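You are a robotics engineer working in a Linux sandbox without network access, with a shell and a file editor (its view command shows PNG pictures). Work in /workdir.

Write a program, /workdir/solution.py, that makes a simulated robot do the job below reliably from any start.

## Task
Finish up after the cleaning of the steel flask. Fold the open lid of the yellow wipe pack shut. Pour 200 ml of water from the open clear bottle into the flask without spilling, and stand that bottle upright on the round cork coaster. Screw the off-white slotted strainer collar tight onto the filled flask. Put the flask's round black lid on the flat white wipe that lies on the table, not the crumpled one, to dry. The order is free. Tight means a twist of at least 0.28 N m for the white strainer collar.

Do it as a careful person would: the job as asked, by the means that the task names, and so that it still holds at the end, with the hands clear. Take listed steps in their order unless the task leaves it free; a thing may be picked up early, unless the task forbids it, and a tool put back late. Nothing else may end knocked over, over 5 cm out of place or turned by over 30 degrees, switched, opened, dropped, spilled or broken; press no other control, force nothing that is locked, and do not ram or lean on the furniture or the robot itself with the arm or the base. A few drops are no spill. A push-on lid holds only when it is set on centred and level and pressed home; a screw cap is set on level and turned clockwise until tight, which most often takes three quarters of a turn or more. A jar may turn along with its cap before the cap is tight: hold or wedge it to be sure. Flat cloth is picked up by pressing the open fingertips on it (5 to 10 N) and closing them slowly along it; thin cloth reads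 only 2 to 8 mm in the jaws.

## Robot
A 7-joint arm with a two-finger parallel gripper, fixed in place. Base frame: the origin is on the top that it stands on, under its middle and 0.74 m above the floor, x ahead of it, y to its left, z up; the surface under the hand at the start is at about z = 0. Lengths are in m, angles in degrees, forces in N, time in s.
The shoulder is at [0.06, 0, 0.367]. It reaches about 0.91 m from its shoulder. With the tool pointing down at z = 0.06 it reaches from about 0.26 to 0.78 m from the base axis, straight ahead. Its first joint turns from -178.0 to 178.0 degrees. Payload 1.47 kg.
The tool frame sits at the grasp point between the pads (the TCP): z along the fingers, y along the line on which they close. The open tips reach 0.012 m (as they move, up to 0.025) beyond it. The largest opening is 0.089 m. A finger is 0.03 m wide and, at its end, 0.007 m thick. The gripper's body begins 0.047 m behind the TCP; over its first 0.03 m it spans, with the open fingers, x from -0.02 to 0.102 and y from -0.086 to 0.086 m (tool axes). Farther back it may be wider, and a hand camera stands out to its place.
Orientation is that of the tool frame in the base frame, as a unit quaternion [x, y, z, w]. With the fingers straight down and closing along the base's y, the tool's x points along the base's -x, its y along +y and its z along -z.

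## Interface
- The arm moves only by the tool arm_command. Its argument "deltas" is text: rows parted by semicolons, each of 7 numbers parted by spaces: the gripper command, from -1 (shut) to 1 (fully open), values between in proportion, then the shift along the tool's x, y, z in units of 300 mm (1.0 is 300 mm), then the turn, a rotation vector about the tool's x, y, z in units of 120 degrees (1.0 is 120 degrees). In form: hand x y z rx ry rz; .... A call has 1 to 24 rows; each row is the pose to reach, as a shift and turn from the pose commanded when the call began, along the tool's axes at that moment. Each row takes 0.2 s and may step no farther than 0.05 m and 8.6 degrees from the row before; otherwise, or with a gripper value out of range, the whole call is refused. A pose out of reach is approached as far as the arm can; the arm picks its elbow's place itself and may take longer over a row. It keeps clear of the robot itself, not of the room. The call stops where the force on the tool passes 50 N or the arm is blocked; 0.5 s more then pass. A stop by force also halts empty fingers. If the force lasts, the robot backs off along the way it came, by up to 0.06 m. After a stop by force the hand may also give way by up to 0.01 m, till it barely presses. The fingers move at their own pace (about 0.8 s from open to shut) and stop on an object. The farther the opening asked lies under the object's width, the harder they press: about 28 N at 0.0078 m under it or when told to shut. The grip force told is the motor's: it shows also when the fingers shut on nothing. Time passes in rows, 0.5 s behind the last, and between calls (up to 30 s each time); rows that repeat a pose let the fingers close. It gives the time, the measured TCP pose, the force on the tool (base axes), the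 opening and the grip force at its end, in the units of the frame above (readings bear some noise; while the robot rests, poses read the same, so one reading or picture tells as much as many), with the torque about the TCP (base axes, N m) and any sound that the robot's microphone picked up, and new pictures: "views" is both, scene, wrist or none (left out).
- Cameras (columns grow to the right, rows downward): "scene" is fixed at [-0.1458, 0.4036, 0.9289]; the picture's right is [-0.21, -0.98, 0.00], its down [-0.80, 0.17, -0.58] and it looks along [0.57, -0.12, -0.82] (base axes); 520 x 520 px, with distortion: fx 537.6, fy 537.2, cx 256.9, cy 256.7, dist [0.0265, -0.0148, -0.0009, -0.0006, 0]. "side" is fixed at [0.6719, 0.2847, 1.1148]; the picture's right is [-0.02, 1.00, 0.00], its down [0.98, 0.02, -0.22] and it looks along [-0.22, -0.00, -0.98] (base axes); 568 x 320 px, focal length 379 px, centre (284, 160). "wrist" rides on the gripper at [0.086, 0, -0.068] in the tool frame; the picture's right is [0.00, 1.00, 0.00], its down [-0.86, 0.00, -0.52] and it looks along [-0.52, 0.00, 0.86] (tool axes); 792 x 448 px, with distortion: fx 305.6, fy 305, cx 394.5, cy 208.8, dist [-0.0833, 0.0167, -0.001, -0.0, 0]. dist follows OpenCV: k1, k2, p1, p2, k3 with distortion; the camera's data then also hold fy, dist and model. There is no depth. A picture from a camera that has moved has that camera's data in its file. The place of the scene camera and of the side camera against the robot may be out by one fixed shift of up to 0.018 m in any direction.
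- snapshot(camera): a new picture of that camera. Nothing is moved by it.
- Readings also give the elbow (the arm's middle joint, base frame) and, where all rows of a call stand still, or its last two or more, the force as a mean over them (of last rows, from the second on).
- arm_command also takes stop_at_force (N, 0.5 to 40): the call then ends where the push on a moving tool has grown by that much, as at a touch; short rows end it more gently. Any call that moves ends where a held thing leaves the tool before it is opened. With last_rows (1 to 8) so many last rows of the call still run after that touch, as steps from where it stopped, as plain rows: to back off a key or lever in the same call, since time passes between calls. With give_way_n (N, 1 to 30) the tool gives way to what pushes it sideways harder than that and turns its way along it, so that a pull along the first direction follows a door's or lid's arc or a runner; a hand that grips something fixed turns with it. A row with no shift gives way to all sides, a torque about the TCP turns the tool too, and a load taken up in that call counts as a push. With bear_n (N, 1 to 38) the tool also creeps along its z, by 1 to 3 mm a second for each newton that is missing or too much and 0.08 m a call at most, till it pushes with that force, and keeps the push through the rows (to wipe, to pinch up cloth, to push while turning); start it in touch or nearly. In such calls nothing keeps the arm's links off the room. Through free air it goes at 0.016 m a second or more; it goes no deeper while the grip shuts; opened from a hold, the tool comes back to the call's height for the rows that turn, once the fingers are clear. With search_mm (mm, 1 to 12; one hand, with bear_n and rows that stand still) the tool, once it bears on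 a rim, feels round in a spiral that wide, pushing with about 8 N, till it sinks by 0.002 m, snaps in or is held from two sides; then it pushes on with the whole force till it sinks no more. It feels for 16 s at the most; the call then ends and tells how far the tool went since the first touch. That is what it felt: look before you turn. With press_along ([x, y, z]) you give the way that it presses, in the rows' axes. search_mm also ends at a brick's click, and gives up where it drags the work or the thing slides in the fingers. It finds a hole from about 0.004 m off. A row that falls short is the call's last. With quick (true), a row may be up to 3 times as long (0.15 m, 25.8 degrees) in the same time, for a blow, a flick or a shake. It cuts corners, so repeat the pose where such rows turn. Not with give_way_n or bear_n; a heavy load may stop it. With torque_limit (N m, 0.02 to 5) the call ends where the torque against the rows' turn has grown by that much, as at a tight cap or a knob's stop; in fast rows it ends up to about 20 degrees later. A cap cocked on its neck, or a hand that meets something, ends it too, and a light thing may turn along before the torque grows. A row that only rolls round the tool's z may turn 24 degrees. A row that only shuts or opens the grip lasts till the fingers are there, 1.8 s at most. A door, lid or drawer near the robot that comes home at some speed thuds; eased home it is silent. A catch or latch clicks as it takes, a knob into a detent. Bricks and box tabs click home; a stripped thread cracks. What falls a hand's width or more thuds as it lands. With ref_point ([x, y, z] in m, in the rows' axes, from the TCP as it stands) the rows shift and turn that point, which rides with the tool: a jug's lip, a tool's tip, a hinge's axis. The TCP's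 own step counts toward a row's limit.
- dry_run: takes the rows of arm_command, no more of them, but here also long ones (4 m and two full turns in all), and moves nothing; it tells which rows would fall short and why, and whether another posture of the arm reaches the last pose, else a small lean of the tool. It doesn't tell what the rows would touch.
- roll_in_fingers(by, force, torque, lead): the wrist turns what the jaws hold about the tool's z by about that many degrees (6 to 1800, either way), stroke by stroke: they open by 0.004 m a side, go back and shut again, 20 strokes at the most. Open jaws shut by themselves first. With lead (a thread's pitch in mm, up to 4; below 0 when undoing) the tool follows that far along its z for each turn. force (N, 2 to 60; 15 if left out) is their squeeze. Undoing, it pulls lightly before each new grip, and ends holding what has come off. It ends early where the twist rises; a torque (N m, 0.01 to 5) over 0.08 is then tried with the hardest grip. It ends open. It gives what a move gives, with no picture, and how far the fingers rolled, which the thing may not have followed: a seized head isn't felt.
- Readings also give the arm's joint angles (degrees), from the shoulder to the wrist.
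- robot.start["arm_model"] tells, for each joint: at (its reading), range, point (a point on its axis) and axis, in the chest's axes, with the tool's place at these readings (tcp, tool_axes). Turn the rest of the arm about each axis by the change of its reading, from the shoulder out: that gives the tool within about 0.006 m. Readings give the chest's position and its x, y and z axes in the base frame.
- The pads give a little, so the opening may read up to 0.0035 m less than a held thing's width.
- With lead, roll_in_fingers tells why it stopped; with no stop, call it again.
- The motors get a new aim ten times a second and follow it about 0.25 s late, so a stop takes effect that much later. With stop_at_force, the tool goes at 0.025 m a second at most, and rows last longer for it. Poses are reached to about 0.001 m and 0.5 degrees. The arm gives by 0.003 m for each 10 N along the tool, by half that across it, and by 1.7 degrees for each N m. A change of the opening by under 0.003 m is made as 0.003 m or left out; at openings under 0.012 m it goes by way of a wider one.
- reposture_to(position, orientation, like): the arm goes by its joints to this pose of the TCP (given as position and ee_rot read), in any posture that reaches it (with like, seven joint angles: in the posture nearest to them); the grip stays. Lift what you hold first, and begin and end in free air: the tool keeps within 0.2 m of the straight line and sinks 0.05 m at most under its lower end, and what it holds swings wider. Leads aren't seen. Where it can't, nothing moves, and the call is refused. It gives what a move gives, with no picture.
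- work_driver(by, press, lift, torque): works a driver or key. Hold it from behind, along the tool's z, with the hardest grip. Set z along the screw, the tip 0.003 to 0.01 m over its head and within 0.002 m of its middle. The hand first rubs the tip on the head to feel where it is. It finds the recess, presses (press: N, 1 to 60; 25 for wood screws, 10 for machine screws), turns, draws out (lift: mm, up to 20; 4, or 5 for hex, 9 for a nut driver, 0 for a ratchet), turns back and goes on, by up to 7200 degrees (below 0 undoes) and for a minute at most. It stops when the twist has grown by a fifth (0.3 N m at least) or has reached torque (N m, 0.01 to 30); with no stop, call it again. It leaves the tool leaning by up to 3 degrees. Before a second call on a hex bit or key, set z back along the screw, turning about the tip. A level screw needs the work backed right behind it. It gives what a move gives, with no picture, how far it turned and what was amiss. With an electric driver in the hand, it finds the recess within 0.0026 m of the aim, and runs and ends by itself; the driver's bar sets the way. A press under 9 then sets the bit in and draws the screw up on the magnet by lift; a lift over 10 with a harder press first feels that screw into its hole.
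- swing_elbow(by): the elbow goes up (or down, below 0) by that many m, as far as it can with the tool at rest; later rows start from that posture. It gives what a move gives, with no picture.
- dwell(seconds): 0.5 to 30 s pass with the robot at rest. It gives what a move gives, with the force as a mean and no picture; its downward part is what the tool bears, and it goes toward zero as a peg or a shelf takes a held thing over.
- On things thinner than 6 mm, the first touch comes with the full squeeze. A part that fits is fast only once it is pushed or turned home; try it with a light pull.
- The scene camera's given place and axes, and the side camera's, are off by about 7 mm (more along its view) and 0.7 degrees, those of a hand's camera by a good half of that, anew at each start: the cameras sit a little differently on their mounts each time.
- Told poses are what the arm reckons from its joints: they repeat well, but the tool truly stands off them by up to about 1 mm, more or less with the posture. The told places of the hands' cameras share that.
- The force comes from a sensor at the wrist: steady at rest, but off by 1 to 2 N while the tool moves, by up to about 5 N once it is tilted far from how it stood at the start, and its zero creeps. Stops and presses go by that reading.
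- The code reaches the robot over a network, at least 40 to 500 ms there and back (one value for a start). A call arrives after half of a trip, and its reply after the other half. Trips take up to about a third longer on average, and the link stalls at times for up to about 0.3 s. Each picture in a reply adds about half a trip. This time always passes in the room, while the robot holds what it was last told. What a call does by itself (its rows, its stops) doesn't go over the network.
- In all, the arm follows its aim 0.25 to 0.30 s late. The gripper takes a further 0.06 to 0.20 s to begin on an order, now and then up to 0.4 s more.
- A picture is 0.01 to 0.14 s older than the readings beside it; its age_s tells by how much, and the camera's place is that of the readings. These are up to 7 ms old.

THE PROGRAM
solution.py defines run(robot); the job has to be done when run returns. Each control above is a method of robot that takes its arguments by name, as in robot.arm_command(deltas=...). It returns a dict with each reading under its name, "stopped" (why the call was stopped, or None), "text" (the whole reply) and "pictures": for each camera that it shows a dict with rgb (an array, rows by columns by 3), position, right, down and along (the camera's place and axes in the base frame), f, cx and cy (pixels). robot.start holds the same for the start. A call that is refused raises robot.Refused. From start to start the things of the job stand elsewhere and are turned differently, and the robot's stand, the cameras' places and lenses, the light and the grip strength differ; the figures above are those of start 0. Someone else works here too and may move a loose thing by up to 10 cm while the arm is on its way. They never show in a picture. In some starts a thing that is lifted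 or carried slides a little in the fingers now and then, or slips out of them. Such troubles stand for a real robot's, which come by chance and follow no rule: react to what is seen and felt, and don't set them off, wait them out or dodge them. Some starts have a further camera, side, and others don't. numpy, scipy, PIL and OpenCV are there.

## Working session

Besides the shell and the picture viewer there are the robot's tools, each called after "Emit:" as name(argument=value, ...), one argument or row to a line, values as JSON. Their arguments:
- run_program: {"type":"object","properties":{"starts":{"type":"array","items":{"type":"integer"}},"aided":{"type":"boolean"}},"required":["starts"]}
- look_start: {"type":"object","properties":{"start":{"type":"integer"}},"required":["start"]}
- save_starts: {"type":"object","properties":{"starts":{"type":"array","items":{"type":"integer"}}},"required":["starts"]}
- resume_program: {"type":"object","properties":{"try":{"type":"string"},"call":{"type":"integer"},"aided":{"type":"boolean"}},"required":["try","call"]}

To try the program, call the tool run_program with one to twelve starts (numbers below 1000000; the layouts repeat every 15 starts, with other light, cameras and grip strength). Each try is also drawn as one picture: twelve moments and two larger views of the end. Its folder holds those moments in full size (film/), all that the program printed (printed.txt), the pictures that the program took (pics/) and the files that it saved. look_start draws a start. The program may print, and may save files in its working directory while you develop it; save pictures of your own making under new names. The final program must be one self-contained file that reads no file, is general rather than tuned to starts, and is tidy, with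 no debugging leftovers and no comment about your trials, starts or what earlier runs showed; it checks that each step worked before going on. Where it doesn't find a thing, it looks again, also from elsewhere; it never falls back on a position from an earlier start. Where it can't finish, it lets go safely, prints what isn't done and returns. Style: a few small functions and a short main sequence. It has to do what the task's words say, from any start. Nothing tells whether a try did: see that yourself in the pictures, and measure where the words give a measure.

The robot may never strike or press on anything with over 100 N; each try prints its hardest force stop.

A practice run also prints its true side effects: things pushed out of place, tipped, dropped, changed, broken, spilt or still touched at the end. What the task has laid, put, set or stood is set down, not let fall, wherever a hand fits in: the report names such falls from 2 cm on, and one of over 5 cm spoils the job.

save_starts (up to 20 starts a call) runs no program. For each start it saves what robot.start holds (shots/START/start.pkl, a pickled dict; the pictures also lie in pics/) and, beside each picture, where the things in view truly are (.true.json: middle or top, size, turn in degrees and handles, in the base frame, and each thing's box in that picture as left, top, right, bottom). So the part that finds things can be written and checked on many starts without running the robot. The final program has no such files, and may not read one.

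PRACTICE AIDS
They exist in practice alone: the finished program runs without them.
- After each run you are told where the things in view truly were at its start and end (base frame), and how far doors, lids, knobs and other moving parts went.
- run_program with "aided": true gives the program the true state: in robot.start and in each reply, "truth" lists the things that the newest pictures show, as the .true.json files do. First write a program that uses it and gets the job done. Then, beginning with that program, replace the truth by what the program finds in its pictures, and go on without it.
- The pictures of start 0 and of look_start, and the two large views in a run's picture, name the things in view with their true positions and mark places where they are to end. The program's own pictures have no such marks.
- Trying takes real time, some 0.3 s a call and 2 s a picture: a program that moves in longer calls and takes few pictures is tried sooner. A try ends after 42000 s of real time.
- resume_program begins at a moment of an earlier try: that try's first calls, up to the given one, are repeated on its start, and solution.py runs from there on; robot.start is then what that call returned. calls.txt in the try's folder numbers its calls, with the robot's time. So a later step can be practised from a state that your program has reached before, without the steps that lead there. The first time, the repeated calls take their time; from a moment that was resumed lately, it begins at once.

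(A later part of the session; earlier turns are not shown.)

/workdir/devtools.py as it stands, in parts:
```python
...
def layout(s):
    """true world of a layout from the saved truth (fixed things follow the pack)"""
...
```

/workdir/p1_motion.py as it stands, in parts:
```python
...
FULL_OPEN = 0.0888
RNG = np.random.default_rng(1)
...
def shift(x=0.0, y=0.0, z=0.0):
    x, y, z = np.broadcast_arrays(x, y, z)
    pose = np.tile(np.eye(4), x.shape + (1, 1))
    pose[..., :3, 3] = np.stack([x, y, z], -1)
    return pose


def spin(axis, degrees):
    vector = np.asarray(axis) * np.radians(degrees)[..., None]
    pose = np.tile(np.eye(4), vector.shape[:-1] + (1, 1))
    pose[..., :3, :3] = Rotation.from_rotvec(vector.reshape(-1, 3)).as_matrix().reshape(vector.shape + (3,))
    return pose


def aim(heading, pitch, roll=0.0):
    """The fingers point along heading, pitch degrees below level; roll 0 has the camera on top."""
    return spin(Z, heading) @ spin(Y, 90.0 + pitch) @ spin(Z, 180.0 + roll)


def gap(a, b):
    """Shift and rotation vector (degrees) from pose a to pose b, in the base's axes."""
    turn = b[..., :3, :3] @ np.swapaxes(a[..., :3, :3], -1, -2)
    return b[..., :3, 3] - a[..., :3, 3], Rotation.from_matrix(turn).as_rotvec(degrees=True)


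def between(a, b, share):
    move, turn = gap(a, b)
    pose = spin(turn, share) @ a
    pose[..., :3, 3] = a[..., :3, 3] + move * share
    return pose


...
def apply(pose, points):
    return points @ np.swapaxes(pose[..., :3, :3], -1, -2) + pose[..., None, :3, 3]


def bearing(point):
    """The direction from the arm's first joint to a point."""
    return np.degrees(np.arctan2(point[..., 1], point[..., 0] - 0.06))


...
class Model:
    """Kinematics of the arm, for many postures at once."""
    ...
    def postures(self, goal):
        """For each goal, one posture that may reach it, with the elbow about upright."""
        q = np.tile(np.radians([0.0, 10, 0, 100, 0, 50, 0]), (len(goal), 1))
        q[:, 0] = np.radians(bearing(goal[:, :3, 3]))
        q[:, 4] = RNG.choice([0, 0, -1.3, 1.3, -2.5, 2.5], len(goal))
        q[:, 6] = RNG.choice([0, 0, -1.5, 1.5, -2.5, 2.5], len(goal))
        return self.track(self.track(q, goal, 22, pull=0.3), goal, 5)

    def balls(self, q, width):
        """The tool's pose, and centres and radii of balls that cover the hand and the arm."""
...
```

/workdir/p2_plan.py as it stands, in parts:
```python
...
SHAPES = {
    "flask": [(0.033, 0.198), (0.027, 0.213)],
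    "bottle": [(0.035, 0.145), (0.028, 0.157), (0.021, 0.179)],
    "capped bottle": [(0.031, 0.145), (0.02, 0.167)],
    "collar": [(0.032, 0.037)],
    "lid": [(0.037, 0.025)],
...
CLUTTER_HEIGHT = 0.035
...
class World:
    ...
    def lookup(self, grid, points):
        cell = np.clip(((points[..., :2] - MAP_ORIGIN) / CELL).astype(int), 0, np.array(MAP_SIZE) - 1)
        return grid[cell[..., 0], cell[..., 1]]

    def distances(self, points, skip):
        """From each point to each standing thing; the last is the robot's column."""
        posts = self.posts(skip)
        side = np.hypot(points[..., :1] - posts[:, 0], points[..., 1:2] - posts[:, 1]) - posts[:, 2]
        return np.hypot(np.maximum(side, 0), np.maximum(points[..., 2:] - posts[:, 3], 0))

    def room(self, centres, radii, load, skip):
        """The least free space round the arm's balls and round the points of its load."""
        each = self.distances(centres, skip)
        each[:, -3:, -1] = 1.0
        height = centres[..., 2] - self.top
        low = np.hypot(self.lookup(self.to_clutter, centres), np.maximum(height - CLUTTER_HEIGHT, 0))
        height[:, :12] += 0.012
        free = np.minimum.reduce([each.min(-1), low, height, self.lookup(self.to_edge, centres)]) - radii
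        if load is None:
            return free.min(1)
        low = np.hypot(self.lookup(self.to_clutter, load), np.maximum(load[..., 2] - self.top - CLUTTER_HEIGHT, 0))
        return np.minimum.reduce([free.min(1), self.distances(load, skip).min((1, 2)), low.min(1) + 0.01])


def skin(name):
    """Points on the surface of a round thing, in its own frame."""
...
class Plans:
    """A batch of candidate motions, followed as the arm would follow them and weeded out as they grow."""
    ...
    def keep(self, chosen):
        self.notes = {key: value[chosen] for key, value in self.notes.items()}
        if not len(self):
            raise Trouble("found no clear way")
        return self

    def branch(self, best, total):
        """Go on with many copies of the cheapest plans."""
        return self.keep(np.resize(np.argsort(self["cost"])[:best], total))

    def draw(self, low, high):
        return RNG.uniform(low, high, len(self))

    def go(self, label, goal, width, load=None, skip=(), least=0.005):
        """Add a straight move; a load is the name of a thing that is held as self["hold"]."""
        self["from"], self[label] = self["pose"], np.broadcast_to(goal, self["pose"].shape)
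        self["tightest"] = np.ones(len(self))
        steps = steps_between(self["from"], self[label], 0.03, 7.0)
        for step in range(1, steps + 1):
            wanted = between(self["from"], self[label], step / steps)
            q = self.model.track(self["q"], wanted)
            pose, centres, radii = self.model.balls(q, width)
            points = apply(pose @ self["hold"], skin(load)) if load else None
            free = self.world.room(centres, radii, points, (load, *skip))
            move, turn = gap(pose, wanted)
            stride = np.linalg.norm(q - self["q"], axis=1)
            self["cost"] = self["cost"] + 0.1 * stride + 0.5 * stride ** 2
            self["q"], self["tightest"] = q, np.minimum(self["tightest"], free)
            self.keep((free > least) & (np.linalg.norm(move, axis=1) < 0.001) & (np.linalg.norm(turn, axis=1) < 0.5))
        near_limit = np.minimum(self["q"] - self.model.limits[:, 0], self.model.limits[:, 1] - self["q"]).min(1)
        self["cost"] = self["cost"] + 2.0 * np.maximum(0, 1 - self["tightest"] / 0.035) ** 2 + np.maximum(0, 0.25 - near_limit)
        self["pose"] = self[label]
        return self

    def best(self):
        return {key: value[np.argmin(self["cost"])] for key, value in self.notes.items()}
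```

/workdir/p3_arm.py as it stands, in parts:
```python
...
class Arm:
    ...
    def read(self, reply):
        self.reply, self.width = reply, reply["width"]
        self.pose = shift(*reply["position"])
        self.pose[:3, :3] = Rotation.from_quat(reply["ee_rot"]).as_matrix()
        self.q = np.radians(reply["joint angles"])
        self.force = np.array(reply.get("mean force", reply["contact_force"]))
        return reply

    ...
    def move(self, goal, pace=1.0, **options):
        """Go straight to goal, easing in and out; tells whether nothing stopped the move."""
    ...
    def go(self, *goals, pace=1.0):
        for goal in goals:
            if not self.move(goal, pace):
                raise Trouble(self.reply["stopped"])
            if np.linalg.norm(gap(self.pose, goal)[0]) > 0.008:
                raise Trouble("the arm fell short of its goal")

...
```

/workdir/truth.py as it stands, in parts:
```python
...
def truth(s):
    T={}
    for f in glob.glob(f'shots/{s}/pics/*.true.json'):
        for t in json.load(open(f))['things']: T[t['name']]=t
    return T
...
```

Emit:
resume_program(
  try="008_start3",
  call=38,
  aided=true,
)

```text
start 3: the program ran to its end; ended at 205 s after 79 calls; force stops 0; side effects: flask collar is still touched; picture: runs/014_start3/film.png
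truly, at the start (base frame, m): wipe pack lid middle [0.571, 0.49, 0.075], turned to 115.0 degrees (shut 0.0, open 150.0); water bottle middle [0.62, 0.131, 0.09], turned 135.0 degrees; steel flask middle [0.602, 0.243, 0.107], turned -31.0 degrees; coaster middle [0.217, 0.469, 0.003], turned -40.0 degrees; black flask lid middle [0.692, 0.319, 0.013], turned 15.0 degrees; folded wipe middle [0.769, 0.155, 0.001], its own corners [[0.769, 0.065, 0.0], [0.677, 0.202, 0.0], [0.734, 0.228, 0.0], [0.77, 0.072, 0.001]], 63% lying open; blue bottle cap middle [0.428, 0.123, 0.159], turned 135.0 degrees
truly, at the end (base frame, m): wipe pack lid middle [0.609, 0.474, 0.05], turned to -0.0 degrees (shut 0.0, open 150.0); water bottle middle [0.62, 0.131, 0.09], turned 135.0 degrees; steel flask middle [0.608, 0.246, 0.107], turned -26.0 degrees; coaster middle [0.217, 0.469, 0.003], turned -40.0 degrees; black flask lid middle [0.692, 0.319, 0.013], turned 15.0 degrees; folded wipe middle [0.769, 0.155, 0.001], its own corners [[0.769, 0.065, 0.0], [0.677, 0.202, 0.0], [0.734, 0.228, 0.0], [0.77, 0.072, 0.001]], 63% lying open; white strainer collar middle [0.608, 0.246, 0.214], turned -32.0 degrees; blue bottle cap middle [0.428, 0.123, 0.159], turned 135.0 degrees; frosted bottle middle [0.428, 0.123, 0.082], turned 135.0 degrees; used toothpick middle [0.781, 0.283, 0.001], turned 111.0 degrees; crumpled wipe middle [0.782, 0.362, 0.008], its own corners [[0.846, 0.331, 0.005], [0.806, 0.411, 0.01], [0.712, 0.401, 0.009], [0.831, 0.292, 0.003]], 51% lying open; wet wipe pack middle [0.609, 0.475, 0.026], turned 67.0 degrees; flat remote power key middle [0.622, 0.017, 0.014], slid to -0.0 (shut 0.0, open 0.001); flat remote number three key middle [0.633, 0.009, 0.014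], slid to -0.0 (shut 0.0, open 0.001); flat remote number six key middle [0.642, 0.002, 0.014], slid to -0.0 (shut 0.0, open 0.001); flat remote number nine key middle [0.652, -0.006, 0.014], slid to -0.0 (shut 0.0, open 0.001)
truly, parts that move: wipe pack lid turns from 0 (shut) to 150 (open) degrees: 115 at the start, -0 to 115 on the way, -0 at the end; flat remote power key slides from 0 (shut) to 1 (open) mm: -0 at the start, -0 to -0 on the way, -0 at the end; flat remote number three key slides from 0 (shut) to 1 (open) mm: -0 at the start, -0 to -0 on the way, -0 at the end; flat remote number six key slides from 0 (shut) to 1 (open) mm: -0 at the start, -0 to -0 on the way, -0 at the end; flat remote number nine key slides from 0 (shut) to 1 (open) mm: -0 at the start, -0 to -0 on the way, -0 at the end; flat remote number two key slides from 0 (shut) to 1 (open) mm: -0 at the start, -0 to -0 on the way, -0 at the end
6 -0.5 41.3] Tz 0.18 M [-0.27  0.5 ]   | [0.606, 0.243] -50.0 0 0.214 -45.0
T j10 z 0.1863 F [-4.8 -2.2 42.9] Tz 0.23 M [ 0.13 -0.46]   | [0.606, 0.243] -50.0 0 0.214 -47.0
T j12 z 0.1863 F [-0.5 -0.8 40. ] Tz 0.24 M [-0.19  0.44]   | [0.606, 0.243] -51.0 0 0.214 -49.0
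T j14 z 0.1862 F [-3.7 -2.3 43.7] Tz 0.29 M [ 0.15 -0.18]   | [0.606, 0.243] -51.0 0 0.214 -50.0
T j16 z 0.1862 F [-3.4 -1.7 41.7] Tz 0.33 M [-0.01 -0.13]   | [0.606, 0.243] -51.0 0 0.214 -52.0
T j18 z 0.1862 F [-2.  -2.4 42.2] Tz 0.36 M [0.16 0.19]   | [0.606, 0.243] -51.0 0 0.214 -54.0
T j19 z 0.1862 F [-2.3 -1.1 42.2] Tz 0.36 M [-0.12  0.17]   | [0.606, 0.243] -51.0 0 0.214 -56.0
T j21 z 0.1863 F [-3.3 -1.4 41.4] Tz 0.40 M [-0.02 -0.09]   | [0.606, 0.242] -52.0 0 0.214 -58.0
T j23 z 0.1863 F [-1.5 -1.2 42.2] Tz 0.37 M [-0.09  0.27]   | [0.607, 0.242] -54.0 0 0.214 -60.0
T j25 z 0.186 F [-2.1 -2.  42.3] Tz 0.35 M [0.01 0.2 ]   | [0.607, 0.242] -56.0 0 0.214 -62.0
U j24 z 0.186 F [-3.  -1.1 42.8] Tz -0.29 M [-0.2  -0.04]   | [0.607, 0.242] -55.0 0 0.214 -62.0
U j23 z 0.1861 F [-2.8 -1.2 41.7] Tz -0.41 M [-0.22  0.02]   | [0.607, 0.242] -54.0 0 0.214 -60.0
U j21 z 0.186 F [-3.6 -2.3 41.9] Tz -0.43 M [ 0.11 -0.21]   | [0.607, 0.242] -52.0 0 0.214 -58.0
U j19 z 0.1863 F [-1.3 -0.7 40.8] Tz -0.38 M [-0.2   0.29]   | [0.607, 0.243] -50.0 0 0.214 -56.0
U j17 z 0.1863 F [-2.7 -1.3 42.5] Tz -0.38 M [-0.14 -0.04]   | [0.608, 0.243] -48.0 0 0.214 -54.0
U j15 z 0.1863 F [-2.1 -2.  42.6] Tz -0.40 M [0.09 0.06]   | [0.608, 0.243] -46.0 0 0.214 -52.0
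U j13 z 0.1863 F [-2.9 -0.8 42.3] Tz -0.39 M [-0.16 -0.11]   | [0.608, 0.244] -44.0 0 0.214 -50.0
U j11 z 0.1862 F [-1.7 -0.8 40.8] Tz -0.40 M [-0.09  0.14]   | [0.608, 0.244] -42.0 0 0.214 -48.0
U j10 z 0.1862 F [-2.5 -1.2 42.4] Tz -0.44 M [-0.01 -0.04]   | [0.608, 0.244] -40.0 0 0.214 -46.0
U j8 z 0.1863 F [-2.4 -0.9 42.2] Tz -0.41 M [-0.04 -0.03]   | [0.608, 0.245] -38.0 0 0.214 -44.0
U j6 z 0.1863 F [-2.6 -1.  42.1] Tz -0.41 M [-0.02 -0.07]   | [0.608, 0.245] -36.0 0 0.214 -42.0
U j4 z 0.1863 F [ 0.  -0.8 41.3] Tz -0.33 M [-0.02  0.54]   | [0.608, 0.245] -34.0 0 0.214 -40.0
U j3 z 0.1863 F [-5. -2. 43.] Tz -0.40 M [ 0.24 -0.68]   | [0.608, 0.246] -32.0 0 0.214 -39.0
U j0 z 0.1861 F [-0.3  0.6 41.2] Tz -0.21 M [-0.25  0.45]   | [0.608, 0.246] -30.0 0 0.214 -36.0
U j-1 z 0.1862 F [-3.4 -0.1 42.2] Tz -0.40 M [-0.15 -0.24]   | [0.608, 0.246] -29.0 0 0.214 -35.0
U j-3 z 0.1862 F [-1.1  0.2 41.4] Tz -0.38 M [-0.21  0.26]   | [0.608, 0.246] -26.0 0 0.214 -32.0
```

```bash
cd /workdir && head -36 runs/014_start3/printed.txt | cut -c1-330
```

```text
p j-140 z 0.2287 F [-1.3 -0.9 15.6] Tz 0.01 M [ 0.13 -0.23]   | [0.602, 0.243] -31.0 0 0.221 135.0
t j-112 z 0.2285 F [ 1.2  0.6 14.5] Tz 0.04 M [-0.37  0.47]   | [0.602, 0.243] -31.0 0 0.221 106.0
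t j-29 z 0.2275 F [ 0.8 -0.5 15.5] Tz 0.08 M [-0.03  0.3 ]   | [0.603, 0.243] -33.0 0 0.219 16.0
t j56 z 0.2264 F [ 1.2 -0.6 14.6] Tz 0.06 M [-0.24  0.55]   | [0.603, 0.243] -35.0 0 0.218 -74.0
t j139 z 0.2249 F [-2.7 -1.2 16.3] Tz 0.06 M [ 0.3  -0.36]   | [0.603, 0.244] -36.0 0 0.217 -164.0
e j139 z 0.2263 F [0.3 0.3 0.1] Tz 0.01 M [-0.1   0.13]   | [0.604, 0.243] -36.0 0 0.218 -164.0
p j-131 z 0.225 F [-1.2 -0.6 16. ] Tz -0.02 M [-0.05 -0.05]   | [0.603, 0.242] -36.0 0 0.217 -164.0
t j-103 z 0.2247 F [ 0.8  0.  15.2] Tz 0.01 M [-0.31  0.42]   | [0.604, 0.241] -38.0 0 0.217 166.0
t j-19 z 0.2233 F [ 1.4 -1.2 15.5] Tz 0.03 M [0.19 0.42]   | [0.604, 0.241] -40.0 0 0.216 76.0
t j64 z 0.2223 F [-1.4 -2.8 17.5] Tz 0.05 M [ 0.27 -0.08]   | [0.604, 0.241] -41.0 0 0.215 -14.0
stop j91 z 0.2219 F [ 0.3 -1.6 15. ] Tz -0.01 M [0.26 0.11]  stopped in row 6: the torque g | [0.604, 0.242] -49.0 0 0.214 -43.0
t: 142.5
position: [0.6041, 0.2405, 0.2219]
ee_rot: [0.789, -0.614, 0.001, -0.002]
contact_force: [-0.6, 0.1, 0.3]
mean force: [0.12, -1.43, 14.7]
wrist_torque: [-0.06, 0.05, 0.0]
width: 0.0632
finger_force: 28.1
joint angles: [42.3, 31.7, -22.6, 93.9, 13.9, 57.0, 91.0]
elbow: [0.218, 0.1161, 0.5912
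e j91 z 0.2258 F [ 0.2 -0.  -2.3] Tz -0.01 M [-0.01  0.09]   | [0.606, 0.243] -49.0 0 0.218 -43.0
open j7 z 0.2264 F [0.2 0.  0.2] Tz -0.01 M [-0.03  0.07]   | [0.606, 0.243] -50.0 0 0.214 -43.0
touch j7 z 0.1866 F [-0.2 -0.2  0.6] Tz 0.00 M [0.08 0.01]  stopped in row 4: the force on | [0.606, 0.243] -50.0 0 0.214 -43.0
P j7 z 0.1866 F [-2.4 -0.6 11.2] Tz -0.01 M [ 0.1  -0.38]   | [0.606, 0.243] -50.0 0 0.214 -43.0
P j7 z 0.1866 F [-4.  -1.6 21.3] Tz -0.02 M [ 0.2 -0.6]   | [0.606, 0.243] -50.0 0 0.214 -43.0
P j7 z 0.1866 F [-0.8 -0.6 30. ] Tz 0.00 M [-0.09  0.27]   | [0.606, 0.243] -50.0 0 0.214 -43.0
P j7 z 0.1863 F [-3.5 -1.2 40.9] Tz -0.01 M [-0.05 -0.18]   | [0.606, 0.243] -50.0 0 0.214 -43.0
P j7 z 0.1863 F [-3.  -1.9 42.2] Tz 0.01 M [ 0.06 -0.04]   | [0.606, 0.243] -50.0 0 0.214 -43.0
P j7 z 0.1863 F [-3.  -1.9 42.2] Tz 0.00 M [ 0.05 -0.05]   | [0.606, 0.243] -50.0 0 0.214 -43.0
P j7 z 0.1863 F [-3.  -1.8 42.1] Tz 0.00 M [ 0.05 -0.06]   | [0.606, 0.243] -50.0 0 0.214 -43.0
T j8 z 0.1864 F [-0.6 -0.5 41.3] Tz 0.18 M [-0.27  0.5 ]   | [0.606, 0.243] -50.0 0 0.214 -45.0
T j10 z 0.1863 F [-4.8 -2.2 42.9] Tz 0.23 M [ 0.13 -0.46]   | [0.606, 0.243] -50.0 0 0.214 -47.0
T j12 z 0.1863 F [-0.5 -0.8 40. ] Tz 0.24 M [-0.19  0.44]   | [0.606, 0.243] -51.0 0 0.214 -49.0
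T j14 z 0.1862 F [-3.7 -2.3 43.7] Tz 0.29 M [ 0.15 -0.18]   | [0.606, 0.243] -51.0 0 0.214 -50.0
T j16 z 0.1862 F [-3.4 -1.7 41.7] Tz 0.33 M [-0.01 -0.13]   | [0.606, 0.243] -51.0 0 0.214 -52.0
```

```bash
cd /workdir
cat truth.py; python3 -c "
from truth import truth
T=truth(3)
for k in ('water bottle','steel flask','coaster','folded wipe'): print(k,T[k])
"; cat mont.py; cat ortho.py; cat base.py | head -60
```

```text
import json,glob,sys
def truth(s):
    T={}
    for f in glob.glob(f'shots/{s}/pics/*.true.json'):
        for t in json.load(open(f))['things']: T[t['name']]=t
    return T
if __name__=='__main__':
  for s in range(20):
    T=truth(s)
    print(s, ' | '.join(f"{n[:9]} {t['centre'][0]:.3f},{t['centre'][1]:.3f},{t['centre'][2]:.3f}"+(f" now{t['now']:.0f}" if 'now' in t else '') for n,t in sorted(T.items())))
  for s in range(0,20,4):
    print(s,[(n,t.get('size'),t.get('foot_top_z')) for n,t in sorted(truth(s).items())])
water bottle {'name': 'water bottle', 'centre': [0.62, 0.131, 0.09], 'size': [0.069, 0.067, 0.179], 'yaw': 135.0, 'tilt': 0, 'foot_top_z': [0.0, 0.179], 'box': [180, 320, 227, 412]}
steel flask {'name': 'steel flask', 'centre': [0.602, 0.243, 0.107], 'size': [0.064, 0.064, 0.213], 'yaw': -31.0, 'tilt': 0, 'foot_top_z': [0.0, 0.213], 'box': [239, 270, 281, 378]}
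coaster {'name': 'coaster', 'centre': [0.217, 0.469, 0.003], 'size': [0.1, 0.1, 0.006], 'yaw': -40.0, 'tilt': 0, 'foot_top_z': [0.0, 0.006], 'box': [247, 207, 286, 232]}
folded wipe {'name': 'folded wipe', 'centre': [0.769, 0.155, 0.001], 'corners': [[0.769, 0.065, 0.0], [0.847, 0.098, 0.0], [0.781, 0.254, 0.0], [0.677, 0.202, 0.0]], 'top_z': 0.001, 'own_corners': [[0.769, 0.065, 0.0], [0.677, 0.202, 0.0], [0.734, 0.228, 0.0], [0.77, 0.072, 0.001]], 'lies_open': 0.63, 'box': [205, 405, 317, 521]}
import sys, numpy as np
from PIL import Image
def mont(files,out,cols=2,scale=1.0):
    ims=[Image.open(f).convert('RGB') if isinstance(f,str) else Image.fromarray(f) for f in files]
    ims=[i.resize((int(i.width*scale),int(i.height*scale)),Image.LANCZOS) for i in ims]
    w=max(i.width for i in ims);h=max(i.height for i in ims)
    M=Image.new('RGB',(w*cols,h*((len(ims)+cols-1)//cols)))
    for k,i in enumerate(ims): M.paste(i,(k%cols*w,k//cols*h))
    M.save(out)
if __name__=='__main__':
    mont(sys.argv[4:],sys.argv[1],int(sys.argv[2]),float(sys.argv[3]))
from base import *
def ortho(cam,c,z,half=0.05,res=0.0002):
    g=np.arange(-half,half,res); y,x=np.meshgrid(g,g)
    uv=project(cam,np.stack([x+c[0],y+c[1],0*x+z],-1)).astype(np.float32)
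    return cv2.remap(cam['rgb'],uv[...,0],uv[...,1],cv2.INTER_CUBIC)
def section(cam,c,z0,z1,half=0.05,res=0.0004):
    d=np.array(c)-cam['position'][:2]; d/=np.linalg.norm(d); n=np.array([d[1],-d[0]])
    a,z=np.meshgrid(np.arange(-half,half,res),np.arange(z1,z0,-res))
    uv=project(cam,np.stack([c[0]+a*n[0],c[1]+a*n[1],z],-1)).astype(np.float32)
    im=cv2.remap(cam['rgb'],uv[...,0],uv[...,1],cv2.INTER_CUBIC)
    for g in np.arange(np.ceil(z0*100)/100,z1,0.01): cv2.line(im,(0,int((z1-g)/res)),(12 if round(g*100)%5 else 999,int((z1-g)/res)),(0,255,0),1)
    for g in np.arange(-half,half,0.01): cv2.line(im,(int(round((g+half)/res)),0),(int(round((g+half)/res)),999),(0,255,0),1) if abs(round(g*100)) in(2,3) else 0
    return im
import numpy as np, cv2, pickle
from scipy.spatial.transform import Rotation as Rot
DOWN=np.array([[-1.,0,0],[0,1,0],[0,0,-1]])
def rot(axis,deg):
    a=np.array(axis,float); return Rot.from_rotvec(a/np.linalg.norm(a)*np.radians(deg)).as_matrix()
class Arm:
    def __init__(s,robot):
        s.r=robot; s.last=robot.start; s.sync(); s.g=1.0 if s.last['width']>0.085 else -1.0
    def sync(s):
        s.p=np.array(s.last['position'],float); s.R=Rot.from_quat(s.last['ee_rot']).as_matrix()
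    def send(s,poses,**kw):
        rows=[]
        for p,R in poses:
            d=s.R.T@(p-s.p)/0.3; w=Rot.from_matrix(s.R.T@R).as_rotvec(degrees=True)/120
            rows.append(' '.join(f'{v:.6f}' for v in [s.g,*d,*w]))
        s.last=s.r.arm_command(deltas='; '.join(rows),**kw)
        if s.last['stopped'] or 'bear_n' in kw or 'give_way_n' in kw:
            if s.last['stopped']: print('stopped',s.last['stopped'])
            s.sync()
        else: s.p,s.R=poses[-1]
        return s.last
    def move(s,p=None,R=None,step=0.04,turn=8,**kw):
        p=s.p if p is None else np.array(p,float); R=s.R if R is None else R
        w=Rot.from_matrix(s.R.T@R).as_rotvec()
        n=max(1,int(np.ceil(max(np.linalg.norm(p-s.p)/step,np.degrees(np.linalg.norm(w))/turn))))
        poses=[(s.p+(p-s.p)*k/n,s.R@Rot.from_rotvec(w*k/n).as_matrix()) for k in range(1,n+1)]
        return s.follow(poses,**kw)
    def follow(s,poses,**kw):
        for i in range(0,len(poses),20):
            r=s.send(poses[i:i+20],**kw)
            if r['stopped']: break
        return r
    def grip(s,width):
        s.g=float(np.clip(width/0.0888*2-1,-1,1)); return s.send([(s.p,s.R)]*2)
    def snap(s,cam='wrist'):
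        return s.r.snapshot(camera=cam)['pictures'][cam]
def tool(heading,pitch,roll=0):
    """fingers point along heading, pitch degrees below level; camera on top"""
    level=np.array([[0,0,1.],[0,-1,0],[1,0,0]])
    return rot([0,0,1],heading)@rot([0,1,0],pitch)@level@rot([0,0,1],roll)
def brief(r,tag=''):
    print(tag,'t',r['t'],'p',r['position'],'F',r.get('mean force',r['contact_force']),'T',r['wrist_torque'],'w',r['width'],'ff',r['finger_force'],'q',r['joint angles'],'elb',r['elbow'],{k:v for k,v in r.items() if k not in ('t','position','mean force','contact_force','wrist_torque','width','finger_force','joint angles','elbow','text','truth','pictures','ee_rot','chest position','chest axes','stops so far',"joints allow a turn about the tool's z of") and v is not None})
def project(cam,P):
    d=np.asarray(P,float)-cam['position']; z=d@np.array(cam['along']); zz=np.maximum(z,1e-3)
    x=d@np.array(cam['right'])/zz; y=d@np.array(cam['down'])/zz
    k1,k2,p1,p2,k3=cam.get('dist',np.zeros(5)); r=x*x+y*y; g=1+r*(k1+r*(k2+r*k3))
    u=x*g+2*p1*x*y+p2*(r+2*x*x); v=y*g+p1*(r+2*y*y)+2*p2*x*y
    return np.stack([cam['cx']+cam['f']*u,cam['cy']+cam.get('fy',cam['f'])*v],-1)
def loadpic(f):
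    import json
    c=json.load(open(f[:-4]+'.json')); c={k:(np.array(v) if isinstance(v,list) else v) for k,v in c.items()}
    c['rgb']=cv2.imread(f)[:,:,::-1].copy(); return c
```

```bash
cd /workdir && python3 mont.py v/m.png 5 0.6 $(for s in 0 1 2 3 4 5 6 7 8 9 10 11 12 13 14; do ls shots/$s/pics/*scene.png; done)
```

```text
(no output)
```

View /workdir/v/m.png

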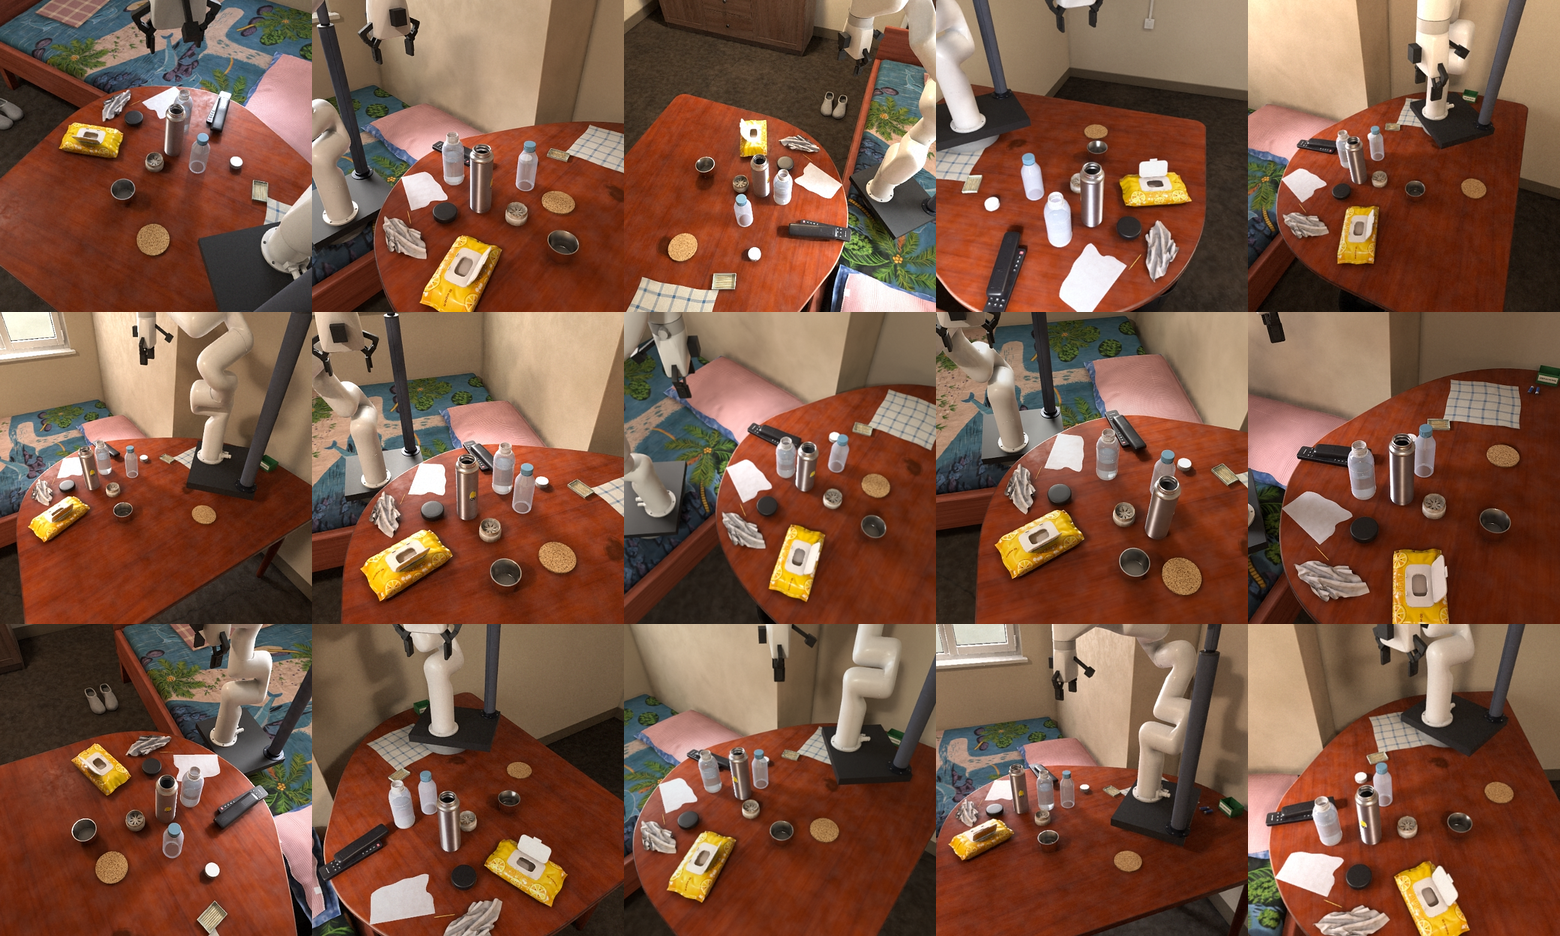

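```bash
cd /workdir && cat > p5_pour.py <<'E'
from p3_arm import *
# ---------------------------------------------------------------- planning the steps

SAFE = 0.40
BOTTLE_HEIGHT, BOTTLE_LIP, FLASK_HEIGHT, COASTER_HEIGHT = 0.179, 0.017, 0.213, 0.006


def starting(arm, world, near, heading, pitch, **notes):
    """Plans that begin at random poses high above the things, near a point."""
    count = len(heading)
    high = near[:, :3, 3] * RNG.uniform(0.6, 1.0, (count, 1))
    high[:, 2] = world.top + SAFE
    goal = shift(*high.T) @ aim(heading, pitch)
    plans = Plans(arm.model, world, arm.model.postures(goal), **notes)
    return plans.keep(np.linalg.norm(gap(plans["pose"], goal)[0], axis=1) < 0.002)


def pouring_pose(flask, way, twist, tilt):
    """The bottle's pose when it is tilted toward way, with its lip over the flask's mouth."""
    above = np.interp(tilt, [0, 40, 60, 75, 90], [0.13, 0.055, 0.035, 0.02, 0.013])
    short = np.interp(tilt, [0, 30, 90], [0.04, 0.01, 0.008])
    lip = shift(*flask[:3, 3]) @ spin(Z, way) @ shift(-short, 0, FLASK_HEIGHT + above)
    return lip @ spin(Y, tilt) @ shift(-BOTTLE_LIP, 0, -BOTTLE_HEIGHT) @ spin(Z, twist)


def plan_pour(arm, world, count=500):
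    bottle, flask, coaster = (shift(*world.at[name][:3, 3]) for name in ("bottle", "flask", "coaster"))
    heading, pitch = bearing(bottle[:3, 3]) + RNG.uniform(-130, 130, count), RNG.uniform(5, 35, count)
    back = np.interp(pitch, [15, 35], [0.0, 0.008])
    grasp = bottle @ shift(z=0.105) @ aim(heading, pitch) @ shift(z=-back)
    before = grasp @ shift(z=-0.06)
    plans = starting(arm, world, before, heading, pitch + RNG.uniform(0, 30, count), grasp=grasp, before=before,
                     hold=np.linalg.inv(grasp) @ bottle @ spin(Z, heading), heading=heading)
    plans.go("over", shift(z=0.17) @ plans["before"], FULL_OPEN)
    plans.go("before", plans["before"], FULL_OPEN)
    plans.go("grasp", plans["grasp"], FULL_OPEN, skip=["bottle"])
    plans.go("lifted", shift(z=0.225) @ plans["grasp"], 0.068, "bottle")
    print(' grasps',len(plans),end='')
    plans.branch(40, count)
    plans["twist"] = plans.draw(-110, 110)
    plans["way"] = plans["heading"] + plans.draw(-70, 70) - plans["twist"]
    for tilt in (0, 40, 60, 75, 100, 60, 0):
        plans.go(f"tilt {tilt}", pouring_pose(flask, plans["way"], plans["twist"], tilt) @ np.linalg.inv(plans["hold"]), 0.068, "bottle",least=0.002)
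    print(' pours',len(plans),end='')
    plans.branch(40, count)
    plans["final"] = bearing(coaster[:3, 3]) + plans.draw(-150, 150)
    stand = coaster @ shift(z=COASTER_HEIGHT) @ spin(Z, plans["final"]) @ np.linalg.inv(plans["hold"])
    plans["stand"] = stand
    plans.go("carried", shift(z=0.22) @ plans["stand"], 0.068, "bottle")
    plans.go("stand", plans["stand"], 0.068, "bottle")
    plans.go("away", plans["stand"] @ shift(z=-0.06), FULL_OPEN, skip=["bottle"])
    plans.go("up", shift(z=0.2) @ plans["away"], FULL_OPEN, skip=["bottle"])
    print(' stands',len(plans),end='')
    return plans.best()
E
cat > t_plan.py <<'E'
from devtools import *
from p5_pour import *
import time,sys
class A: pass
for s in range(15):
    st=pickle.load(open(f'shots/{s}/start.pkl','rb')); a=A(); a.model=Model(st); W=layout(s); t=time.time()
    print(s,'top',W.top,end='')
    try:
        p=plan_pour(a,W); print(' cost %.2f'%p['cost'],'head %.0f twist %.0f'%(p['heading']-bearing(W.at['bottle'][:3,3]),p['twist']),'pitch %.0f'%np.degrees(np.arcsin(-p['grasp'][2,2])),'final %.0f'%(p['final']-bearing(W.at['coaster'][:3,3])),'%.1fs'%(time.time()-t))
    except Trouble as e: print(' FAIL',e,W.at['coaster'][:2,3])
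E
python3 t_plan.py
```

```text
0 top 0.0Traceback (most recent call last):
  File "/workdir/t_plan.py", line 9, in <module>
    p=plan_pour(a,W); print(' cost %.2f'%p['cost'],'head %.0f twist %.0f'%(p['heading']-bearing(W.at['bottle'][:3,3]),p['twist']),'pitch %.0f'%np.degrees(np.arcsin(-p['grasp'][2,2])),'final %.0f'%(p['final']-bearing(W.at['coaster'][:3,3])),'%.1fs'%(time.time()-t))
  File "/workdir/p5_pour.py", line 32, in plan_pour
    plans = starting(arm, world, before, heading, pitch + RNG.uniform(0, 30, count), grasp=grasp, before=before,
                     hold=np.linalg.inv(grasp) @ bottle @ spin(Z, heading), heading=heading)
TypeError: starting() got multiple values for argument 'heading'
```

```bash
cd /workdir && sed -i 's/def starting(arm, world, near, heading, pitch, \*\*notes):/def starting(arm, world, near, heading, pitch, \/, **notes):/' p5_pour.py && python3 t_plan.py
```

```text
0 top 0.0 grasps 87 FAIL found no clear way [0.198 0.331]
1 top 0.27 grasps 120 FAIL found no clear way [0.656 0.474]
2 top 0.27 grasps 90 FAIL found no clear way [ 0.94  -0.048]
3 top 0.0 grasps 104 FAIL found no clear way [0.217 0.469]
4 top 0.0 grasps 72 FAIL found no clear way [0.087 0.414]
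5 top 0.0 grasps 83 FAIL found no clear way [0.044 0.287]
6 top 0.27 grasps 123 FAIL found no clear way [0.737 0.481]
7 top 0.27 grasps 119 FAIL found no clear way [ 0.903 -0.077]
8 top 0.27 grasps 188 FAIL found no clear way [0.808 0.434]
9 top 0.27 grasps 115 FAIL found no clear way [ 0.888 -0.234]
10 top 0.27 grasps 157 FAIL found no clear way [0.73  0.444]
11 top 0.0 grasps 88 FAIL found no clear way [0.145 0.342]
12 top 0.0 grasps 82 FAIL found no clear way [0.211 0.368]
13 top 0.0 grasps 14 FAIL found no clear way [0.033 0.301]
14 top 0.0 grasps 97 FAIL found no clear way [0.159 0.368]
```

```bash
cd /workdir && cat > /tmp/dbg.py <<'E'
import sys; sys.path.insert(0,'/workdir')
from devtools import *
import p2_plan, p5_pour
from p5_pour import *
og=Plans.go
def go(self,label,*a,**k):
    print(label,len(self),end=' | '); return og(self,label,*a,**k)
Plans.go=go
class A: pass
for s in (0,3):
    st=pickle.load(open(f'shots/{s}/start.pkl','rb')); a=A(); a.model=Model(st); W=layout(s)
    try: plan_pour(a,W)
    except Trouble as e: print(e)
E
python3 /tmp/dbg.py
```

```text
over 387 | before 253 | grasp 104 | lifted 87 |  grasps 87tilt 0 500 | found no clear way
over 380 | before 232 | grasp 107 | lifted 106 |  grasps 104tilt 0 500 | found no clear way
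```

```bash
cd /workdir && sed -i 's/\[0.13, 0.055, 0.035, 0.02, 0.013\]/[0.195, 0.055, 0.035, 0.02, 0.013]/' p5_pour.py && python3 t_plan.py
```

```text
0 top 0.0 grasps 87 pours 99 stands 94 cost 10.30 head 82 twist 19 pitch 15 final 122 3.0s
1 top 0.27 grasps 109 pours 114 FAIL found no clear way [0.656 0.474]
2 top 0.27 grasps 99 pours 74 FAIL found no clear way [ 0.94  -0.048]
3 top 0.0 grasps 112 pours 112 stands 116 cost 9.97 head 71 twist 18 pitch 17 final 95 3.3s
4 top 0.0 grasps 71 pours 101 stands 152 cost 10.08 head 98 twist 19 pitch 11 final 122 3.2s
5 top 0.0 grasps 76 pours 130 stands 101 cost 10.51 head 86 twist 17 pitch 18 final 140 3.1s
6 top 0.27 grasps 148 pours 134 FAIL found no clear way [0.737 0.481]
7 top 0.27 grasps 117 pours 74 FAIL found no clear way [ 0.903 -0.077]
8 top 0.27 grasps 208 pours 15 FAIL found no clear way [0.808 0.434]
9 top 0.27 grasps 106 pours 97 FAIL found no clear way [ 0.888 -0.234]
10 top 0.27 grasps 151 pours 62 stands 3 cost 12.40 head -52 twist 25 pitch 23 final 34 3.1s
11 top 0.0 grasps 111 pours 98 stands 151 cost 9.94 head 118 twist 18 pitch 26 final 126 3.4s
12 top 0.0 grasps 65 pours 98 stands 131 cost 10.51 head 92 twist 19 pitch 20 final 147 3.7s
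13 top 0.0 grasps 10 pours 128 stands 53 cost 12.34 head 112 twist 18 pitch 17 final 149 3.0s
14 top 0.0 grasps 102 pours 66 stands 130 cost 10.13 head 67 twist 17 pitch 23 final 119 3.2s
```

```bash
cd /workdir && python3 - <<'E'
import re
s=open('p2_plan.py').read()
s=s.replace('''    def room(self, centres, radii, load, skip):
        """The least free space round the arm's balls and round the points of its load."""''','''    def room(self, centres, radii, skip):
        """The least free space round the arm's balls."""''')
s=s.replace('''        if load is None:
            return free.min(1)
        low = np.hypot(self.lookup(self.to_clutter, load), np.maximum(load[..., 2] - self.top - CLUTTER_HEIGHT, 0))
        return np.minimum.reduce([free.min(1), self.distances(load, skip).min((1, 2)), low.min(1) + 0.01])
''','''        return free.min(1)

    def room_for_load(self, points, skip):
        low = np.hypot(self.lookup(self.to_clutter, points), np.maximum(points[..., 2] - self.top - CLUTTER_HEIGHT, 0))
        return np.minimum(self.distances(points, skip).min((1, 2)), low.min(1) + 0.01)
''')
s=s.replace('''    def go(self, label, goal, width, load=None, skip=(), least=0.005):
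        """Add a straight move; a load is the name of a thing that is held as self["hold"]."""''','''    def go(self, label, goal, width, skip=None, load=None, onto=None):
        """Add a straight move. The hand may come near skip; the load, held as self["hold"], near onto."""''')
s=s.replace('''            points = apply(pose @ self["hold"], skin(load)) if load else None
            free = self.world.room(centres, radii, points, (load, *skip))
''','''            free = self.world.room(centres, radii, (skip, load))
            if load:
                free = np.minimum(free, self.world.room_for_load(apply(pose @ self["hold"], skin(load)), (load, onto)))
''')
s=s.replace('(free > least)','(free > 0.005)')
s=s.replace('''"bottle": [(0.035, 0.145), (0.028, 0.157), (0.021, 0.179)]''','''"bottle": [(0.035, 0.14), (0.029, 0.153), (0.02, 0.179)]''')
open('p2_plan.py','w').write(s)
E
cat > p5_pour.py <<'E'
from p3_arm import *
# ---------------------------------------------------------------- planning the steps

SAFE, TRIES = 0.40, 1200
BOTTLE_HEIGHT, BOTTLE_LIP, FLASK_HEIGHT, COASTER_HEIGHT = 0.179, 0.017, 0.213, 0.006
# How each thing is taken: height of the grasp point, range of the tool's pitch, height that it is carried at.
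GRASPS = {"bottle": (0.105, (3, 35), 0.225), "flask": (0.14, (3, 30), 0.19),
          "collar": (0.027, (90, 90), 0.225), "lid": (0.016, (55, 90), 0.225)}


def width_of(name):
    return 2 * SHAPES[name][0][0]


def starting(arm, world, near, heading, pitch, /, **notes):
    """Plans that begin at random poses high above the things, near given ones."""
    high = near[:, :3, 3] * RNG.uniform(0.5, 1.0, (len(near), 1))
    high[:, 2] = world.top + SAFE
    goal = shift(*high.T) @ aim(heading, pitch)
    plans = Plans(arm.model, world, arm.model.postures(goal), **notes)
    return plans.keep(np.linalg.norm(gap(plans["pose"], goal)[0], axis=1) < 0.002)


def grasping(arm, world, name):
    height, pitches, lift = GRASPS[name]
    foot = shift(*world.at[name][:3, 3])
    heading, pitch = bearing(foot[:3, 3]) + RNG.uniform(-130, 130, TRIES), RNG.uniform(*pitches, TRIES)
    grasp = foot @ shift(z=height) @ aim(heading, pitch) @ shift(z=-np.interp(pitch, [15, 35, 55], [0, 0.008, 0]))
    plans = starting(arm, world, grasp, heading, RNG.uniform(10, 70, TRIES), grasp=grasp, heading=heading,
                     hold=np.linalg.inv(grasp) @ foot @ spin(Z, heading))
    plans.go("over", shift(z=0.17) @ plans["grasp"] @ shift(z=-0.06), FULL_OPEN)
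    plans.go("before", plans["grasp"] @ shift(z=-0.06), FULL_OPEN)
    plans.go("grasp", plans["grasp"], FULL_OPEN, skip=name)
    return plans.go("lifted", shift(z=lift) @ plans["grasp"], width_of(name), load=name)


def pouring_pose(flask, way, twist, tilt):
    """The bottle's pose when it is tilted toward way, with its lip over the flask's mouth."""
    above = np.interp(tilt, [0, 40, 60, 75, 90], [0.195, 0.055, 0.035, 0.02, 0.013])
    short = np.interp(tilt, [0, 30, 90], [0.04, 0.01, 0.008])
    lip = shift(*flask[:3, 3]) @ spin(Z, way) @ shift(-short, 0, FLASK_HEIGHT + above)
    return lip @ spin(Y, tilt) @ shift(-BOTTLE_LIP, 0, -BOTTLE_HEIGHT) @ spin(Z, twist)


def tilting(plans):
    plans.branch(TRIES)
    plans["twist"] = plans.draw(-110, 110)
    plans["way"] = plans["heading"] + plans.draw(-70, 70) - plans["twist"]
    for tilt in (0, 40, 60, 75, 95, 60, 0):
        bottle = pouring_pose(plans.world.at["flask"], plans["way"], plans["twist"], tilt)
        plans.go("tilted", bottle @ np.linalg.inv(plans["hold"]), width_of("bottle"), load="bottle", onto="flask")
    return plans


def placing(plans, name, spot):
    plans.branch(TRIES)
    turn = bearing(spot) + np.where(plans.draw(0, 1) < 0.5, plans.draw(-20, 20), plans.draw(-150, 150))
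    plans["down"] = shift(*spot) @ spin(Z, turn) @ np.linalg.inv(plans["hold"])
    plans["above"] = shift(z=plans.draw(0.05, 0.24)) @ plans["down"]
    via = between(plans["pose"], plans["above"], 0.5)
    via[:, 2, 3] = plans["pose"][:, 2, 3]
    plans.go("via", via, width_of(name), load=name)
    plans.go("above", plans["above"], width_of(name), load=name)
    plans.go("down", plans["down"], width_of(name), load=name)
    plans.go("away", plans["down"] @ shift(z=-0.06), FULL_OPEN, skip=name)
    return plans.go("up", shift(z=0.2) @ plans["away"] @ shift(z=-0.05), FULL_OPEN, skip=name)
E
python3 - <<'E'
s=open('/workdir/p2_plan.py').read()
s=s.replace('''    def branch(self, best, total):
        """Go on with many copies of the cheapest plans."""
        return self.keep(np.resize(np.argsort(self["cost"])[:best], total))''','''    def branch(self, total):
        """Go on with many copies of the cheaper plans."""
        return self.keep(np.resize(np.argsort(self["cost"])[:total // 6], total))''')
open('/workdir/p2_plan.py','w').write(s)
E
cat > t_plan.py <<'E'
from devtools import *
from p5_pour import *
import time,sys
class A: pass
for s in range(15):
    st=pickle.load(open(f'shots/{s}/start.pkl','rb')); a=A(); a.model=Model(st); W=layout(s); t=time.time()
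    print(s,'top',W.top,end='')
    try:
        P=grasping(a,W,'bottle'); print(' g',len(P),end=''); tilting(P); print(' t',len(P),end=''); placing(P,'bottle',W.at['coaster'][:3,3]+(0,0,.006)); print(' p',len(P),end='')
        p=P.best(); print(' cost %.2f'%p['cost'],'head %.0f twist %.0f'%(p['heading']-bearing(W.at['bottle'][:3,3]),p['twist']),'pitch %.0f'%np.degrees(np.arcsin(-p['grasp'][2,2])),'%.1fs'%(time.time()-t))
    except Trouble as e: print(' FAIL',e,W.at['coaster'][:2,3])
E
python3 t_plan.py
```

```text
0 top 0.0 g 192 t 177 p 90 cost 2.25 head 67 twist 11 pitch 26 5.7s
1 top 0.27 g 295 t 242 FAIL found no clear way [0.656 0.474]
2 top 0.27 g 252 t 198 FAIL found no clear way [ 0.94  -0.048]
3 top 0.0 g 239 t 198 p 117 cost 2.22 head 68 twist -3 pitch 20 6.8s
4 top 0.0 g 186 t 175 p 151 cost 2.31 head 111 twist 5 pitch 27 5.6s
5 top 0.0 g 166 t 239 p 112 cost 3.02 head 90 twist 10 pitch 32 6.1s
6 top 0.27 g 299 t 263 FAIL found no clear way [0.737 0.481]
7 top 0.27 g 301 t 187 FAIL found no clear way [ 0.903 -0.077]
8 top 0.27 g 524 t 13 FAIL found no clear way [0.808 0.434]
9 top 0.27 g 289 t 184 p 7 cost 4.08 head -74 twist -21 pitch 9 6.0s
10 top 0.27 g 389 t 198 p 7 cost 4.30 head -56 twist 11 pitch 18 6.6s
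11 top 0.0 g 212 t 182 p 151 cost 2.30 head 118 twist 16 pitch 21 6.2s
12 top 0.0 g 196 t 213 p 100 cost 2.31 head 80 twist 6 pitch 22 6.4s
13 top 0.0 g 34 t 260 p 38 cost 4.69 head 112 twist 6 pitch 20 5.5s
14 top 0.0 g 212 t 184 p 154 cost 2.06 head 81 twist 7 pitch 26 5.8s
```

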